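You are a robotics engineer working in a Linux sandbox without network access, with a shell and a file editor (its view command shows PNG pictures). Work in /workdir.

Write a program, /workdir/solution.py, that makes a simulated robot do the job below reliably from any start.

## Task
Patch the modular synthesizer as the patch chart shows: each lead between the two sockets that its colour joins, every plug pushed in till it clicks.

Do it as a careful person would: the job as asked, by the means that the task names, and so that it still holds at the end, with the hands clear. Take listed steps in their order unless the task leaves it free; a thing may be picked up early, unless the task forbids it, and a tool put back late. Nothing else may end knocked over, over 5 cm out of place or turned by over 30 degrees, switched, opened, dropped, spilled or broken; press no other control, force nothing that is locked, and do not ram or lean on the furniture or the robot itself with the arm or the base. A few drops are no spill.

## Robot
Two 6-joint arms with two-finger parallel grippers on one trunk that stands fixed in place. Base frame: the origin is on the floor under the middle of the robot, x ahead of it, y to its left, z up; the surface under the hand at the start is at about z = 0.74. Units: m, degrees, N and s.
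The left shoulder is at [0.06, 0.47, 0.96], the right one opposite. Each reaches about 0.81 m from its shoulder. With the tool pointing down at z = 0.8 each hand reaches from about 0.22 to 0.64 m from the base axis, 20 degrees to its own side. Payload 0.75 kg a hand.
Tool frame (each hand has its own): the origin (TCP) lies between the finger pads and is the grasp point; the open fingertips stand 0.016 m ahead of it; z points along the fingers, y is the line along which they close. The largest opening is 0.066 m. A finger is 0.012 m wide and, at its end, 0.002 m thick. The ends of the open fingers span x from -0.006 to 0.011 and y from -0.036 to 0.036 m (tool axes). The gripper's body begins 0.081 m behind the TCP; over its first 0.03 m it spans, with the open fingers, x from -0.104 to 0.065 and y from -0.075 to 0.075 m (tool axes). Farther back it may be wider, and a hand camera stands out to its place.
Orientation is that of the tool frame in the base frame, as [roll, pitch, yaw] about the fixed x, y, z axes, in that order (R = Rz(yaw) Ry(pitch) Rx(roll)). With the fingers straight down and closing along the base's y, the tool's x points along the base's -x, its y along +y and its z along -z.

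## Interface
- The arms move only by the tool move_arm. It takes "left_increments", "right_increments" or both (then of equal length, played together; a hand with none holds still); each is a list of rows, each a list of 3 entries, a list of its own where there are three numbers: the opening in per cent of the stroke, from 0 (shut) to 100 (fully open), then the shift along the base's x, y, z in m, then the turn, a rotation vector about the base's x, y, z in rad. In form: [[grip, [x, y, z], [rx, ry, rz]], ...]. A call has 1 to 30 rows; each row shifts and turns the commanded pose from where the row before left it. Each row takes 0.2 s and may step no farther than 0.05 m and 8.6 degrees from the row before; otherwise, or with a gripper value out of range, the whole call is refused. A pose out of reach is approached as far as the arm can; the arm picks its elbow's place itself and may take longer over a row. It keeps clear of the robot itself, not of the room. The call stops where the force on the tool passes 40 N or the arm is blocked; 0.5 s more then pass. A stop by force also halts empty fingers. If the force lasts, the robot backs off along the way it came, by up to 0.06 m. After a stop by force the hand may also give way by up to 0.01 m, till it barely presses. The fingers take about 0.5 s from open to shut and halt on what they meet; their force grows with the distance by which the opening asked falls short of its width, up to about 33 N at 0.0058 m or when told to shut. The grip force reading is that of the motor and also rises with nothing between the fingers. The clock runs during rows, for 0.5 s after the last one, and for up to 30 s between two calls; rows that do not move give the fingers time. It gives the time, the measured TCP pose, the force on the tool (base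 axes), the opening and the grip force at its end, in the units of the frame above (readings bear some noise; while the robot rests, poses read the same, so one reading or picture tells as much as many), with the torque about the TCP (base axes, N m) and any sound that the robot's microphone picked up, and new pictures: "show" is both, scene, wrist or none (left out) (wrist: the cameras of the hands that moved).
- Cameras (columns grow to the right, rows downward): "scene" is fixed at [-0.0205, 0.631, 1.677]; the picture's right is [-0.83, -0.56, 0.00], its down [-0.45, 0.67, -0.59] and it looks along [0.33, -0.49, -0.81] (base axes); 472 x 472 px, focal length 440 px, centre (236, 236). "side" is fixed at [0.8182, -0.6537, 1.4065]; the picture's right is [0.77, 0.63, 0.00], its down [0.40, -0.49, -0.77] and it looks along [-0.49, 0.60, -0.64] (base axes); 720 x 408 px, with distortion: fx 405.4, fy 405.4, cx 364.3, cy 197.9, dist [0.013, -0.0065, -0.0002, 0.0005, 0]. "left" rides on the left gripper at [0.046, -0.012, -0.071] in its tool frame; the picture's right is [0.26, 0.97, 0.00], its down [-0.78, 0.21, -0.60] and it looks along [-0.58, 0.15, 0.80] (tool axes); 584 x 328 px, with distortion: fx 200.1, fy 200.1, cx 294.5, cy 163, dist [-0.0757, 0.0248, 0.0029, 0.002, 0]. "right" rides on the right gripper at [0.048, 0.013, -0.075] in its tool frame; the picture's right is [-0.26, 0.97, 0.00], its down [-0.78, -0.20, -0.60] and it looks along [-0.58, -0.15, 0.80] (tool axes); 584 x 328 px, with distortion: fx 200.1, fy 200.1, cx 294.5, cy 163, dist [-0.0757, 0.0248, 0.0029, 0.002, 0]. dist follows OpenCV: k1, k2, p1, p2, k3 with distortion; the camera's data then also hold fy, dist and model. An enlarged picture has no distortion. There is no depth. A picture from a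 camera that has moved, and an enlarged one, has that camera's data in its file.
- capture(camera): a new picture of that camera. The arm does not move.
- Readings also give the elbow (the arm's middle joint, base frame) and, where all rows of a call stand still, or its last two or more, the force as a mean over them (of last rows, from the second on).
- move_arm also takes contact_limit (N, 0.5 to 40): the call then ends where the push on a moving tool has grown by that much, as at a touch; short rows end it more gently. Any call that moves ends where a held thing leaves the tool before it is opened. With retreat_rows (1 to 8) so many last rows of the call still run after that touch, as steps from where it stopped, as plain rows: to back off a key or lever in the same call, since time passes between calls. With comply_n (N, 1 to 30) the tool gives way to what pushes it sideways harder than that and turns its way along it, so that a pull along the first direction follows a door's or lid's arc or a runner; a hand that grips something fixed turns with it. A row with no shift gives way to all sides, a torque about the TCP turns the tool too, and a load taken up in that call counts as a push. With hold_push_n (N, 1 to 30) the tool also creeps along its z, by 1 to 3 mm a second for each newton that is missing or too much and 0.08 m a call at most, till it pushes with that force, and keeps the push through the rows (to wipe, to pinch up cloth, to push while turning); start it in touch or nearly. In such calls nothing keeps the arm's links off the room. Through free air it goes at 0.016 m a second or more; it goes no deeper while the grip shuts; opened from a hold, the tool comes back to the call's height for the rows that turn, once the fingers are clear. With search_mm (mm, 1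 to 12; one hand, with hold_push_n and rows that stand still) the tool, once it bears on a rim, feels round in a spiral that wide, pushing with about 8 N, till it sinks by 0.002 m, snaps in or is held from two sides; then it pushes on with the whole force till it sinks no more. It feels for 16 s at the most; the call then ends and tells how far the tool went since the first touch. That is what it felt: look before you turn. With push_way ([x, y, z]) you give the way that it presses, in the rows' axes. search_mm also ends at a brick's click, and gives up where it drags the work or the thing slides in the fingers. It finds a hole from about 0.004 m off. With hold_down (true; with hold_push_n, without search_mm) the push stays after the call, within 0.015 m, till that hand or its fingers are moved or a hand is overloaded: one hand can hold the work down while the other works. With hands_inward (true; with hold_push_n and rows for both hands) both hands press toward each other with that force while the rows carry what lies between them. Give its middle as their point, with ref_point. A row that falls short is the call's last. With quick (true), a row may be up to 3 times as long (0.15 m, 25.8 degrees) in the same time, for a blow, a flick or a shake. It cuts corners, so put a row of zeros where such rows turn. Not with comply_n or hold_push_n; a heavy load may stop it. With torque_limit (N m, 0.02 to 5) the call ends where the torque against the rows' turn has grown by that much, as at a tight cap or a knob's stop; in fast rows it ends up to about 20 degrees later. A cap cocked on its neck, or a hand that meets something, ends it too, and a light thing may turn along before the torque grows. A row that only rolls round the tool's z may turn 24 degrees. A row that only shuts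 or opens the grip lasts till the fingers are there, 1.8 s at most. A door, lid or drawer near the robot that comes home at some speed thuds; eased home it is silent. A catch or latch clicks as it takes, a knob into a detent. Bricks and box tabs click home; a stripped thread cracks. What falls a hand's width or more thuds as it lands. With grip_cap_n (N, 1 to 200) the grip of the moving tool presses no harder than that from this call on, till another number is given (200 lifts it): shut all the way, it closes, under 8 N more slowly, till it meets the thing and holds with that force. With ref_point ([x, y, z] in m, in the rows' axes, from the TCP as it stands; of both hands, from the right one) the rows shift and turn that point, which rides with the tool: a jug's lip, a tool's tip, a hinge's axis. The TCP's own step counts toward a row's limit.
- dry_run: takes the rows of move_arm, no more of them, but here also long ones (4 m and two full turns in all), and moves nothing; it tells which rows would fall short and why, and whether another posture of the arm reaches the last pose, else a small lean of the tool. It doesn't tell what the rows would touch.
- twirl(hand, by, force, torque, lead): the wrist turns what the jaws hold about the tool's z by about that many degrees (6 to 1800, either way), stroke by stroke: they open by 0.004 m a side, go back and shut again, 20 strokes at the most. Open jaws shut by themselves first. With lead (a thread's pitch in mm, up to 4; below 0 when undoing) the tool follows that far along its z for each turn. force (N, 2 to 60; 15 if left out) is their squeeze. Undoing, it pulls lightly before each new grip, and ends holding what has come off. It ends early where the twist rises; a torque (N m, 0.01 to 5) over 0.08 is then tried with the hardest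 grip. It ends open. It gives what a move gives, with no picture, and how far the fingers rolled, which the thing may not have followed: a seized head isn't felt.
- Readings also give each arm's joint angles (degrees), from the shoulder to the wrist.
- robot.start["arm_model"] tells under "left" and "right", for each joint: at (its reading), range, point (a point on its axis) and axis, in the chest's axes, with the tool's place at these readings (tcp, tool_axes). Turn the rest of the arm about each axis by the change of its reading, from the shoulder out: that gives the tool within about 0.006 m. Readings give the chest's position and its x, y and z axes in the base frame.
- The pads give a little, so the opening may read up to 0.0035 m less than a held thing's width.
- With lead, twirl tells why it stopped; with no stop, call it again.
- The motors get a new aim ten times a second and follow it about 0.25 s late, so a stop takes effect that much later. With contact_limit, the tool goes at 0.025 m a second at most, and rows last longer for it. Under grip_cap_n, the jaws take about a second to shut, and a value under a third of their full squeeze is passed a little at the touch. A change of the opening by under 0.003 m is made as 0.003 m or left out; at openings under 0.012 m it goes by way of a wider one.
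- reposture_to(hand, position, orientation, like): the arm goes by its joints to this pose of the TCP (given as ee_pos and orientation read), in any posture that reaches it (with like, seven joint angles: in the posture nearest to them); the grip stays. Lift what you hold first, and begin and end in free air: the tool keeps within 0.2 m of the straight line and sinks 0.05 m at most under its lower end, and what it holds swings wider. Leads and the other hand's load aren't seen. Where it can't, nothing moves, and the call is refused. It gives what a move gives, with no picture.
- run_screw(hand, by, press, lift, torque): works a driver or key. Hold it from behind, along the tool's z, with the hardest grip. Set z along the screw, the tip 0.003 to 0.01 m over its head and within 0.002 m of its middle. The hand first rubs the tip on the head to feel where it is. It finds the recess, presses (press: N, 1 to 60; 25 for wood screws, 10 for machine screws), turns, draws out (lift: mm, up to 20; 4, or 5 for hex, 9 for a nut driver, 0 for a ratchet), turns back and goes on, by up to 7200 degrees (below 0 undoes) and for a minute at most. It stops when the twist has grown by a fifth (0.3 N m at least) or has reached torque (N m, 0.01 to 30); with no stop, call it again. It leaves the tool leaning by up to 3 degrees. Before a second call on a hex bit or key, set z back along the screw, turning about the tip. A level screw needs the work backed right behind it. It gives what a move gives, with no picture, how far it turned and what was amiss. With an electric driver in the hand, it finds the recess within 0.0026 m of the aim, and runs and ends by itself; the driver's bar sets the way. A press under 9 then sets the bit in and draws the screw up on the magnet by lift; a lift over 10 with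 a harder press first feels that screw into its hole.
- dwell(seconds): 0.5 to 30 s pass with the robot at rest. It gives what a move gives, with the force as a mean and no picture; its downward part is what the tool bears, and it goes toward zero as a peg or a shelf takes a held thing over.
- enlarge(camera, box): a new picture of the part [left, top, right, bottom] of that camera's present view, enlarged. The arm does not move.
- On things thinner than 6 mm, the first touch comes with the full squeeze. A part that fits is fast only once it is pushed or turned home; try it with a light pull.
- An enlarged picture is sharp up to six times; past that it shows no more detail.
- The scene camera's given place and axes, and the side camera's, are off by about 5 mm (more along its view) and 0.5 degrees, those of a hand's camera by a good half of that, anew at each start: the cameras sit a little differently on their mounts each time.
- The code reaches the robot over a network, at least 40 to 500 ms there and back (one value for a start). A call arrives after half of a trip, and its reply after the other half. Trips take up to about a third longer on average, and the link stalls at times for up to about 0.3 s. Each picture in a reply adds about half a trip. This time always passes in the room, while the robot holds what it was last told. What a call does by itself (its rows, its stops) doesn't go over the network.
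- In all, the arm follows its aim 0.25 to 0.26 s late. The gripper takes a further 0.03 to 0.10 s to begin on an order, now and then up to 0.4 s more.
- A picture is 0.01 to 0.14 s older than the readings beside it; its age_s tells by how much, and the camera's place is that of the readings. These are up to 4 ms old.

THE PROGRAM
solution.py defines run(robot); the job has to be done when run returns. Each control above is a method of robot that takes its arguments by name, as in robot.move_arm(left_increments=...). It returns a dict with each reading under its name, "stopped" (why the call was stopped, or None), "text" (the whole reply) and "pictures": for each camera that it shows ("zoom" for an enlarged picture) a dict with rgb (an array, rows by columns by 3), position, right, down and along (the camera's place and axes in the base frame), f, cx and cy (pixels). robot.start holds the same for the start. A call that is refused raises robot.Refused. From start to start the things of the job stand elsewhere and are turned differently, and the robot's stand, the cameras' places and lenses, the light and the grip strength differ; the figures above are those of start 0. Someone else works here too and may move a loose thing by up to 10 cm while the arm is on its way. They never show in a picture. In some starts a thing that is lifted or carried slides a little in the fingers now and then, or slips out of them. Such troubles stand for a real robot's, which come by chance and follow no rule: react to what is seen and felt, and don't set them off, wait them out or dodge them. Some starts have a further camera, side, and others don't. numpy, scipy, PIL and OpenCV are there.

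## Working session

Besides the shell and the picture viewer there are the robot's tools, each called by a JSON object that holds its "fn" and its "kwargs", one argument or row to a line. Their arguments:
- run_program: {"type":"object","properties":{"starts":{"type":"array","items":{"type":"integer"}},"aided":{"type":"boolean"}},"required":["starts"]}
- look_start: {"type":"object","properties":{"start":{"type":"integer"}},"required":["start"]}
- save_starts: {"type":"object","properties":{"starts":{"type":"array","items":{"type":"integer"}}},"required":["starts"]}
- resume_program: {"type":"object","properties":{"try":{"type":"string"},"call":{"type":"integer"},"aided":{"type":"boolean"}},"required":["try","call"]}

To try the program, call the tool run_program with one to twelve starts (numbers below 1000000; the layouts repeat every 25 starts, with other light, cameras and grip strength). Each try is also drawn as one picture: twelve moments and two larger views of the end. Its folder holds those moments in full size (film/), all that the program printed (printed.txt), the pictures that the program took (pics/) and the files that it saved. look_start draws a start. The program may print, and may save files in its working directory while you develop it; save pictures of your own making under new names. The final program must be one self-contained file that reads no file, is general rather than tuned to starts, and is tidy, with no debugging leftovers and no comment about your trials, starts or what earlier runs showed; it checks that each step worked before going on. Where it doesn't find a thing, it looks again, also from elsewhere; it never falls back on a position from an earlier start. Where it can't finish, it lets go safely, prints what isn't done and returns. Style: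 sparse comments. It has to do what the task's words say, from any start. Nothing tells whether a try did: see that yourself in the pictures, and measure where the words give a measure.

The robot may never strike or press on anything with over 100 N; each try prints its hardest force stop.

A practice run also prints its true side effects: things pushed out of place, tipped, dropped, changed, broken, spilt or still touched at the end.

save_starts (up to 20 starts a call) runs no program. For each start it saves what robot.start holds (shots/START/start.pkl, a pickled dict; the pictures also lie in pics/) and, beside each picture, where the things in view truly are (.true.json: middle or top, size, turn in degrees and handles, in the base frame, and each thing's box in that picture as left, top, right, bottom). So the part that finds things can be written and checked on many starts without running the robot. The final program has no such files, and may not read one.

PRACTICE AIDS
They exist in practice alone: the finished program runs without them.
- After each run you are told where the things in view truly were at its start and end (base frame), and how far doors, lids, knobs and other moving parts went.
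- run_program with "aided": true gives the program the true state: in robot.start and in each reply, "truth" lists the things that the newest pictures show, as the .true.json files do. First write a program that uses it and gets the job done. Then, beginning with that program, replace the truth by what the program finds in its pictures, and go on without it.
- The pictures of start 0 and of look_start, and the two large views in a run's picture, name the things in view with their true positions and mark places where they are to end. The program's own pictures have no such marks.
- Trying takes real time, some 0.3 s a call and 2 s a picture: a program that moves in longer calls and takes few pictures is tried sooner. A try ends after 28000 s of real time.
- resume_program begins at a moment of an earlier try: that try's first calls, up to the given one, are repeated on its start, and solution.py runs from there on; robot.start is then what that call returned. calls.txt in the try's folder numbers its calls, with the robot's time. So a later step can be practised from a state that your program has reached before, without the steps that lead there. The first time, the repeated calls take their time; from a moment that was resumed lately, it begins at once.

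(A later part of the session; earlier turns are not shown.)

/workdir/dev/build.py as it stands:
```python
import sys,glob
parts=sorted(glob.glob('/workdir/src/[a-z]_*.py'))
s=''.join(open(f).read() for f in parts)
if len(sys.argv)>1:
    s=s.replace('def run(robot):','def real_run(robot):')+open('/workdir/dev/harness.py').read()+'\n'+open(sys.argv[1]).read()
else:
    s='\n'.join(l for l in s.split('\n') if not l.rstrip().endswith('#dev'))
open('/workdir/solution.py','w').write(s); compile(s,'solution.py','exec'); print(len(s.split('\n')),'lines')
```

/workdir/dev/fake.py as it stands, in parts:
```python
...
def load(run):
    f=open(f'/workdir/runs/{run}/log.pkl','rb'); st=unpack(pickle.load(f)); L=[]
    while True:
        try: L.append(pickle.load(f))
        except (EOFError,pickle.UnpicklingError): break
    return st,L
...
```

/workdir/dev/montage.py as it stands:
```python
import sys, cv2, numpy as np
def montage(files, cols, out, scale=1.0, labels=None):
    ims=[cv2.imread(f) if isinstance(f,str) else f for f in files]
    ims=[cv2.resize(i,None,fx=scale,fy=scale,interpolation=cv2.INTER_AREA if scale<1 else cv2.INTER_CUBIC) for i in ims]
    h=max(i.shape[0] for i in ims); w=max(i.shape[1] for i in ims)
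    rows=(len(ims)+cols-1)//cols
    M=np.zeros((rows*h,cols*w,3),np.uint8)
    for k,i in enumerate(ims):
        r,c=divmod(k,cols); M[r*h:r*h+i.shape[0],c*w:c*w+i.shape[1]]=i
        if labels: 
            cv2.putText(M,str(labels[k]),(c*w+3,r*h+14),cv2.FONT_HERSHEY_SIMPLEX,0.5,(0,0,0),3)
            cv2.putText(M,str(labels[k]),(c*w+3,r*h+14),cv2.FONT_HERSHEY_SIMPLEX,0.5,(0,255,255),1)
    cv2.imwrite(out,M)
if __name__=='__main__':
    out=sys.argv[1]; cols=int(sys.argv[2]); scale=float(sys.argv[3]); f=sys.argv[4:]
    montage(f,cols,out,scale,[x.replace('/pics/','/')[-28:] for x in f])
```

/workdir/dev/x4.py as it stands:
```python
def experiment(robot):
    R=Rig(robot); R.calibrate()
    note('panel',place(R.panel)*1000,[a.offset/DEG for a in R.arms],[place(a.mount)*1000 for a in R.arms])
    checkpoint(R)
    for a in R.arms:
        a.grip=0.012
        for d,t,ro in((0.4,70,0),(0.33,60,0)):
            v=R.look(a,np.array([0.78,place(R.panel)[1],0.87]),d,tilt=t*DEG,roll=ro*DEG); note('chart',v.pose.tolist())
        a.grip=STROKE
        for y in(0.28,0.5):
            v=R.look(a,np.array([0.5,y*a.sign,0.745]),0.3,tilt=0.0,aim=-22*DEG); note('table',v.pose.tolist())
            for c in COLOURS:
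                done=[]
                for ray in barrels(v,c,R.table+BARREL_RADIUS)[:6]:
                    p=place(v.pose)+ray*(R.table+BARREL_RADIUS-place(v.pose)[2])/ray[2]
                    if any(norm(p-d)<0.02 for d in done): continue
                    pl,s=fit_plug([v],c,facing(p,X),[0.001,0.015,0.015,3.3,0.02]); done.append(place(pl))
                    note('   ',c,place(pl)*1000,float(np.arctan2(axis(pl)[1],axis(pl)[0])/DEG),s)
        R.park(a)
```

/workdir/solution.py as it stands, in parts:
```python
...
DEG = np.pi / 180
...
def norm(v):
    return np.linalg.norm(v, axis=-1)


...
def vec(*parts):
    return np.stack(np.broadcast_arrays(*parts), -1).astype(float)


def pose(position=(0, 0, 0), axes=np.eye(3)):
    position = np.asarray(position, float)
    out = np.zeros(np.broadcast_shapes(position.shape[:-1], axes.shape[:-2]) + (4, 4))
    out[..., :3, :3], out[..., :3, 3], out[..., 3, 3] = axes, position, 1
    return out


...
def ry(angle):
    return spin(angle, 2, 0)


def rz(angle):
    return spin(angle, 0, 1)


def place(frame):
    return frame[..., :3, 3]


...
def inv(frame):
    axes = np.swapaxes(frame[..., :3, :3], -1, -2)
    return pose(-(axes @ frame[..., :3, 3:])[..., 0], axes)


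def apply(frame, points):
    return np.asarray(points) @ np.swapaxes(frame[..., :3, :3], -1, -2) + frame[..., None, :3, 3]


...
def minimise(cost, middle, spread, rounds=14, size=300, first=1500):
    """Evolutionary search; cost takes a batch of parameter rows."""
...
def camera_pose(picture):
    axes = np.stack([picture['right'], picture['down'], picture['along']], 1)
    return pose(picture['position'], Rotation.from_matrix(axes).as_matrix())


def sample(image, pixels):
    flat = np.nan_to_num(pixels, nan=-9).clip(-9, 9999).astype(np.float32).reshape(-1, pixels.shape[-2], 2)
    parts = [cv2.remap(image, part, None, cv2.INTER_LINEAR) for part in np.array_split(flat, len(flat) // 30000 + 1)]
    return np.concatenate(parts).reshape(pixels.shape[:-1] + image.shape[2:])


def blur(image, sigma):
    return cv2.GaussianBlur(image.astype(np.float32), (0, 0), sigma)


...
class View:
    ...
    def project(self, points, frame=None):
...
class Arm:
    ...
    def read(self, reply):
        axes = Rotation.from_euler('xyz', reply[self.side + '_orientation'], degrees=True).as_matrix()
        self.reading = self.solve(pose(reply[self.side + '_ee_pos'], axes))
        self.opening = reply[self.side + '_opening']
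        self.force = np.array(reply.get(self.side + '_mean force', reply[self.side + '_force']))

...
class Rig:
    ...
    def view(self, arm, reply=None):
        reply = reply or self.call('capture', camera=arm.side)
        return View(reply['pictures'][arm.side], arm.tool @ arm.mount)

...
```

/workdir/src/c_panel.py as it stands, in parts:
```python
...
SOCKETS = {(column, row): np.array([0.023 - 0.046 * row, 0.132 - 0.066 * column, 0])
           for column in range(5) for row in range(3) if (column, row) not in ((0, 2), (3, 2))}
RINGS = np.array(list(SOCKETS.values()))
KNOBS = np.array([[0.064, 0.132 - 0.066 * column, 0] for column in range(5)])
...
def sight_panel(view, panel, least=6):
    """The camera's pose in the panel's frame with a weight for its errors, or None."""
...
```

View /workdir/view/m1.png

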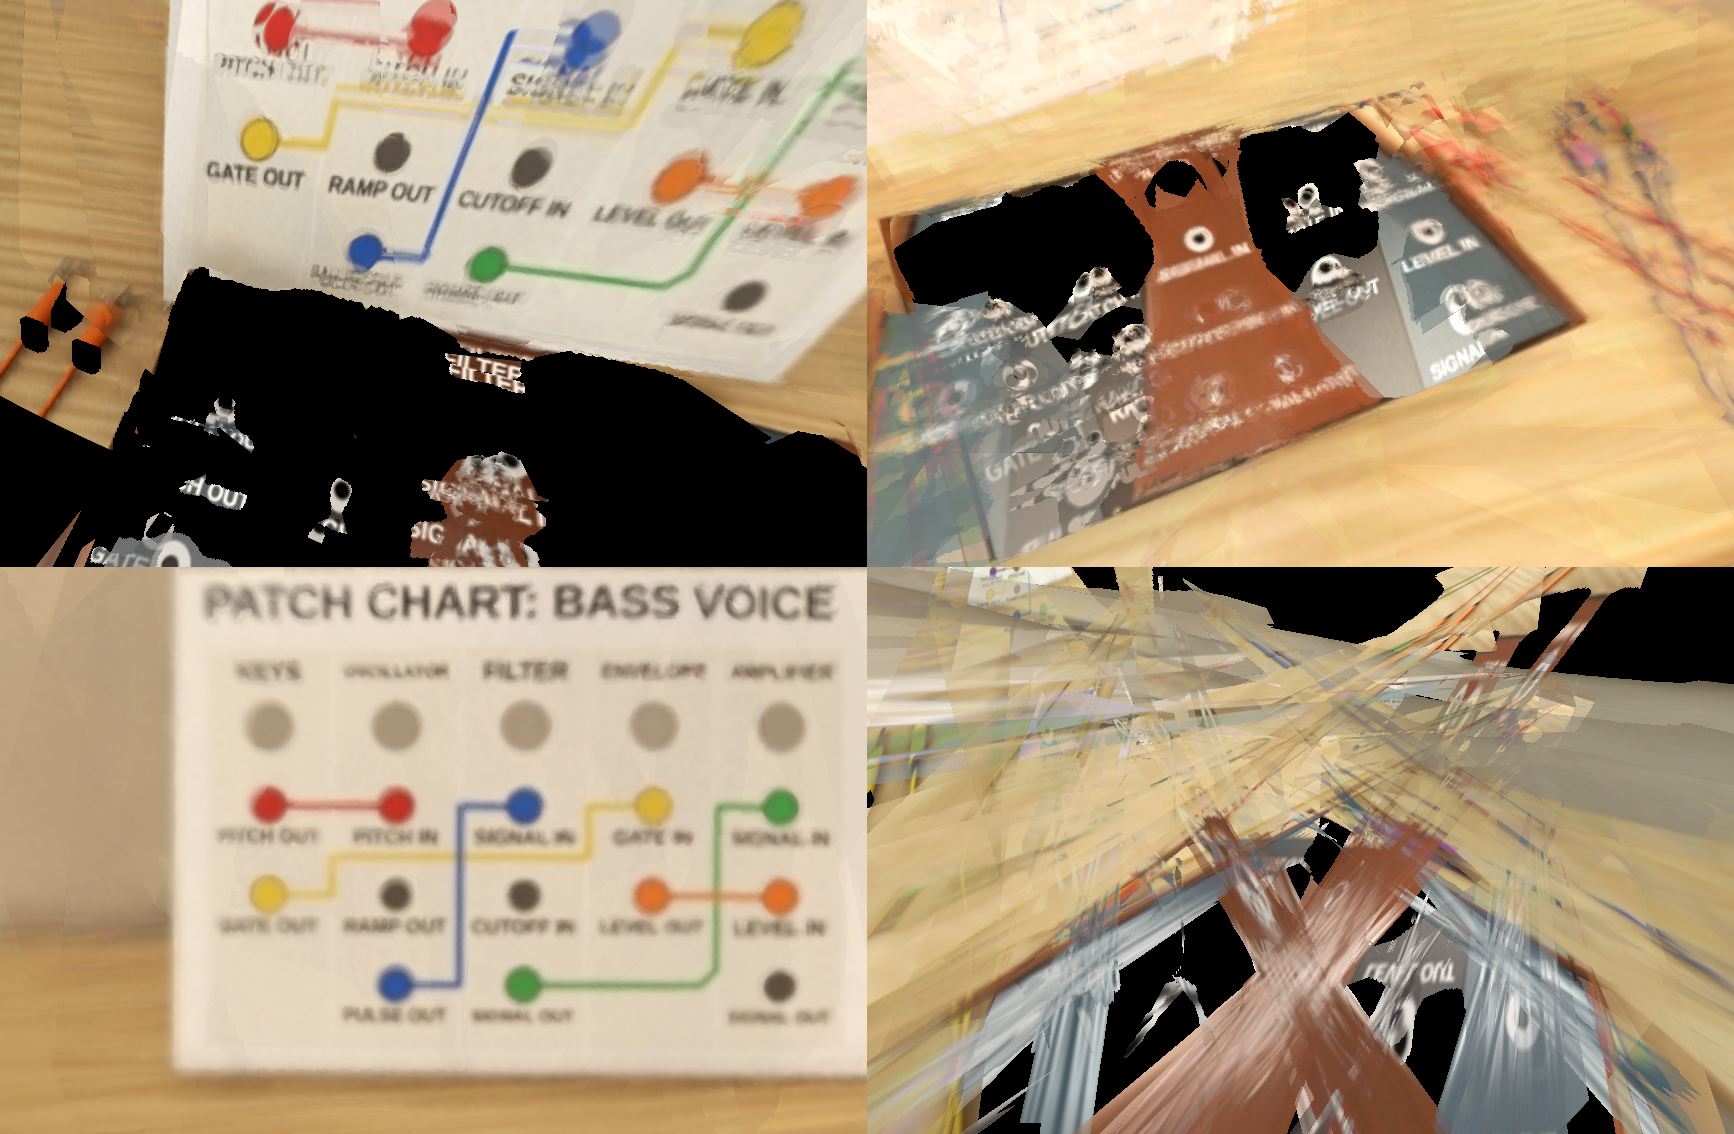

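```bash
cd /workdir/src; cat > cc_tmp <<'E'


# ---------------------------------------------------------------- the chart
# Its pose has the origin in the middle of the lower edge, x up the sheet and z out of it.

CHART_LEAN, CHART_HALF_WIDTH, CHART_HEIGHT = 60 * DEG, 0.21, 0.297
CHART_DOTS = np.vstack([RINGS, KNOBS]) * 1.165 + [0.134, 0, 0]
INKS = {'red': (0.84, 0.25, 0.24), 'yellow': (0.97, 0.87, 0.3), 'blue': (0.27, 0.42, 0.88), 'green': (0.36, 0.72, 0.38),
        'orange': (0.97, 0.57, 0.25), None: (0.42, 0.4, 0.37)}


def read_chart(view, table):
    """The chart's pose and the two sockets of each colour, or None."""
    scale = view.f[0] / norm([0.8, 0, table + 0.1] - place(view.pose))
    around = CHART_DOTS[:, None] + 0.017 * vec([0.75, 0.75, -0.3, -0.3], [0.75, -0.75, 1, -1], 0)
    spots = np.concatenate([CHART_DOTS[:, None], around], 1).reshape(-1, 3)
    white = np.log(blur(view.rgb.min(2), 0.003 * scale) + 20) * (view.rgb.max(2) > 0)

    def chart(x):
        return pose(vec(x[..., 0], x[..., 1], table)) @ rz(x[..., 2]) @ ry(-CHART_LEAN - x[..., 3])

    def cost(x):
        values = sample(white, view.project(apply(chart(x), spots))).reshape(len(x), -1, 5)
        paper = np.sort(values[..., 1:], -1)[..., 1]
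        return -(np.clip(paper - values[..., 0], -0.3, 0.5) * (paper > np.log(90))).mean(1)

    best, contrast = minimise(cost, [0.75, 0, 0, 0], [0.22, 0.3, 0.6, 0.02], first=40000, size=900)
    colours = sample(blur(view.rgb, 0.002 * scale), view.project(apply(chart(best), spots))).reshape(-1, 5, 3)
    inks = colours[:len(RINGS), 0] / (np.median(colours[:len(RINGS), 1:], 1) + 1)
    gaps = norm(inks[:, None] - list(INKS.values()))
    names = [list(INKS)[i] for i in gaps.argmin(1)]
    patch = {colour: [key for key, name in zip(SOCKETS, names) if name == colour] for colour in INKS if colour in names and colour}
    if contrast < -0.3 and gaps.min(1).max() < 0.4 and len(patch) == len(INKS) - 1 and all(len(p) == 2 for p in patch.values()):
        return chart(best), patch
    print(contrast, gaps.min(1).max(), patch, best) #dev
    return None
E
cat cc_tmp >> c_panel.py; rm cc_tmp; cd ..; python3 dev/build.py dev/x4.py; cat > dev/t5.py <<'E'
import sys,pickle,time,json,glob; sys.path.insert(0,'/workdir/dev')
exec(open('/workdir/solution.py').read())
from montage import montage
LAY=pickle.load(open('/workdir/dev/layouts.pkl','rb')); ims=[]
for s in range(25):
    st=pickle.load(open(f'/workdir/shots/{s}/start.pkl','rb')); p=st['pictures']['scene']; v=View(p,camera_pose(p)); t=time.time()
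    r=read_chart(v,0.74); sp=sight_panel(v,pose([0.48,0,0.8]),6)
    print(s,None if r is None else (place(r[0]),round(np.arctan2(-r[0][0,1],r[0][1,1])/DEG),r[1]=={'red':[(0,0),(1,0)],'yellow':[(0,1),(3,0)],'blue':[(1,2),(2,0)],'green':[(2,2),(4,0)],'orange':[(3,1),(4,1)]}),'%.1f'%(time.time()-t),np.array(LAY[s][1]),round(float(LAY[s][2]),2),None if sp is None else place(v.pose@inv(sp[0])))
    ims.append(p['rgb'][...,::-1].copy())
montage(ims,5,'/workdir/view/m1.png',0.7,list(range(25)))
E
python3 dev/t5.py
```

```text
928 lines
-0.44635403 0.254221563825463 {'red': [(0, 0), (1, 0)], 'yellow': [(3, 0)], 'blue': [(1, 2), (2, 0)], 'green': [(2, 2), (4, 0)], 'orange': [(3, 1), (4, 1)]} [0.59 0.   0.01 0.02]
0 None 0.6 [0.43 0.03] -0.09 [0.43 0.02 0.8 ]
1 (array([0.78, 0.09, 0.74]), -13, True) 0.4 [ 0.51 -0.07] 0.16 [ 0.52 -0.07  0.79]
-0.20881444 0.6043114697100562 {'yellow': [(0, 0), (0, 1), (1, 0), (1, 1), (1, 2), (2, 1), (3, 0), (3, 1), (4, 1)], 'blue': [(2, 0)], 'green': [(2, 2), (4, 0), (4, 2)]} [ 0.62 -0.11 -0.1  -0.  ]
2 None 0.3 [ 0.45 -0.  ] 0.09 [ 0.45 -0.    0.8 ]
3 (array([ 0.63, -0.16,  0.74]), -14, True) 0.3 [ 0.42 -0.08] 0.12 [ 0.42 -0.07  0.79]
-0.4734399 0.26141863799311815 {'red': [(0, 0), (1, 0)], 'yellow': [(0, 1), (3, 0)], 'blue': [(2, 0)], 'green': [(2, 2), (4, 0)], 'orange': [(3, 1), (4, 1)]} [ 0.73 -0.16 -0.22 -0.02]
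4 None 0.4 [ 0.44 -0.1 ] -0.02 [ 0.43 -0.09  0.79]
-0.28195876 0.4329523479075789 {'red': [(0, 0)], 'yellow': [(0, 1), (3, 0), (3, 1), (4, 1)], 'blue': [(1, 2), (2, 0)], 'green': [(2, 2), (4, 0), (4, 2)], 'orange': [(1, 0)]} [ 0.72 -0.01  0.08 -0.01]
5 None 0.4 [ 0.5  -0.01] 0.23 [ 0.5  -0.01  0.8 ]
-0.48467276 0.28039313512436204 {'red': [(0, 0), (1, 0)], 'yellow': [(0, 1), (3, 0)], 'blue': [(1, 2)], 'green': [(2, 2), (4, 0)], 'orange': [(3, 1), (4, 1)]} [ 0.7   0.22 -0.24 -0.04]
6 None 0.5 [0.48 0.11] 0.1 [0.48 0.11 0.79]
7 (array([0.76, 0.04, 0.74]), 5, True) 0.4 [ 0.5  -0.05] -0.26 [ 0.5  -0.04  0.79]
8 (array([ 0.73, -0.15,  0.74]), -5, True) 0.4 [ 0.51 -0.09] 0.19 [ 0.51 -0.12  0.81]
9 (array([ 0.7 , -0.2 ,  0.74]), 10, True) 0.4 [ 0.52 -0.1 ] 0.09 [ 0.52 -0.11  0.8 ]
10 (array([0.73, 0.14, 0.74]), 4, True) 0.4 [0.51 0.01] 0.0 [0.51 0.01 0.8 ]
11 (array([0.7 , 0.03, 0.74]), 12, True) 0.5 [0.45 0.02] 0.09 [0.45 0.02 0.8 ]
-0.14332101 1.3274126034483174 {'yellow': [(0, 0), (0, 1), (1, 1), (1, 2), (2, 0), (2, 1), (2, 2), (3, 0), (3, 1), (4, 0), (4, 1), (4, 2)]} [0.55 0.41 0.62 0.01]
12 None 0.5 [0.5  0.06] -0.05 [0.49 0.05 0.8 ]
13 (array([0.7 , 0.05, 0.74]), 3, True) 0.5 [0.48 0.11] -0.09 [0.48 0.1  0.8 ]
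14 (array([ 0.68, -0.13,  0.74]), -8, True) 0.5 [ 0.45 -0.1 ] 0.28 [ 0.45 -0.1   0.8 ]
-0.45225176 0.263021132895737 {'red': [(0, 0), (1, 0)], 'yellow': [(0, 1), (3, 0)], 'blue': [(2, 0)], 'green': [(2, 2), (4, 0)], 'orange': [(3, 1), (4, 1)]} [ 0.67  0.01 -0.14 -0.01]
15 None 0.7 [0.47 0.04] 0.26 [0.47 0.04 0.8 ]
-0.47017372 0.25189772832723206 {'red': [(0, 0), (1, 0)], 'yellow': [(0, 1), (3, 0), (4, 1)], 'blue': [(1, 2), (2, 0)], 'green': [(2, 2), (4, 0)], 'orange': [(3, 1)]} [ 0.77  0.07 -0.35  0.02]
16 None 0.5 [0.53 0.06] 0.07 [0.51 0.05 0.8 ]
17 (array([ 0.73, -0.11,  0.74]), -1, True) 0.4 [ 0.44 -0.11] -0.23 [ 0.45 -0.11  0.8 ]
-0.36630532 1.1745619182020912 {'red': [(1, 0)], 'yellow': [(0, 1), (1, 1), (3, 0)], 'blue': [(2, 0)], 'green': [(2, 2), (4, 0)], 'orange': [(3, 1), (4, 1)]} [0.74 0.05 0.15 0.08]
18 None 0.5 [0.51 0.02] -0.24 [0.51 0.01 0.8 ]
-0.27233535 0.5151331571625323 {'yellow': [(0, 1), (3, 0), (3, 1)], 'blue': [(1, 2), (2, 0)], 'green': [(1, 1), (2, 1), (2, 2), (4, 0), (4, 2)], 'orange': [(0, 0), (1, 0), (4, 1)]} [ 0.72  0.14 -0.28 -0.02]
19 None 0.7 [ 0.46 -0.01] -0.28 [ 0.46 -0.01  0.8 ]
-0.2607285 0.44745077616246626 {'red': [(0, 0)], 'yellow': [(0, 1), (3, 0), (3, 1), (4, 1)], 'blue': [(1, 2), (2, 0)], 'green': [(1, 1), (2, 1), (2, 2), (4, 0), (4, 2)], 'orange': [(1, 0)]} [ 0.71 -0.    0.01  0.  ]
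20 None 0.5 [0.51 0.05] -0.07 [0.51 0.04 0.79]
21 (array([ 0.7 , -0.01,  0.74]), 18, True) 0.5 [ 0.43 -0.09] 0.33 [ 0.43 -0.09  0.8 ]
22 (array([ 0.64, -0.06,  0.74]), -7, True) 0.6 [ 0.47 -0.  ] -0.12 [0.47 0.   0.8 ]
23 (array([ 0.73, -0.04,  0.74]), -15, True) 0.5 [ 0.49 -0.08] 0.09 [ 0.5  -0.08  0.81]
-0.25080884 0.6673612558198571 {'yellow': [(2, 0), (2, 1), (2, 2), (3, 1)], 'blue': [(1, 0)], 'green': [(0, 1), (1, 1), (1, 2), (3, 0)], 'orange': [(0, 0)]} [ 0.69 -0.09 -0.24 -0.02]
24 None 0.5 [ 0.44 -0.09] -0.09 [ 0.44 -0.08  0.81]
```

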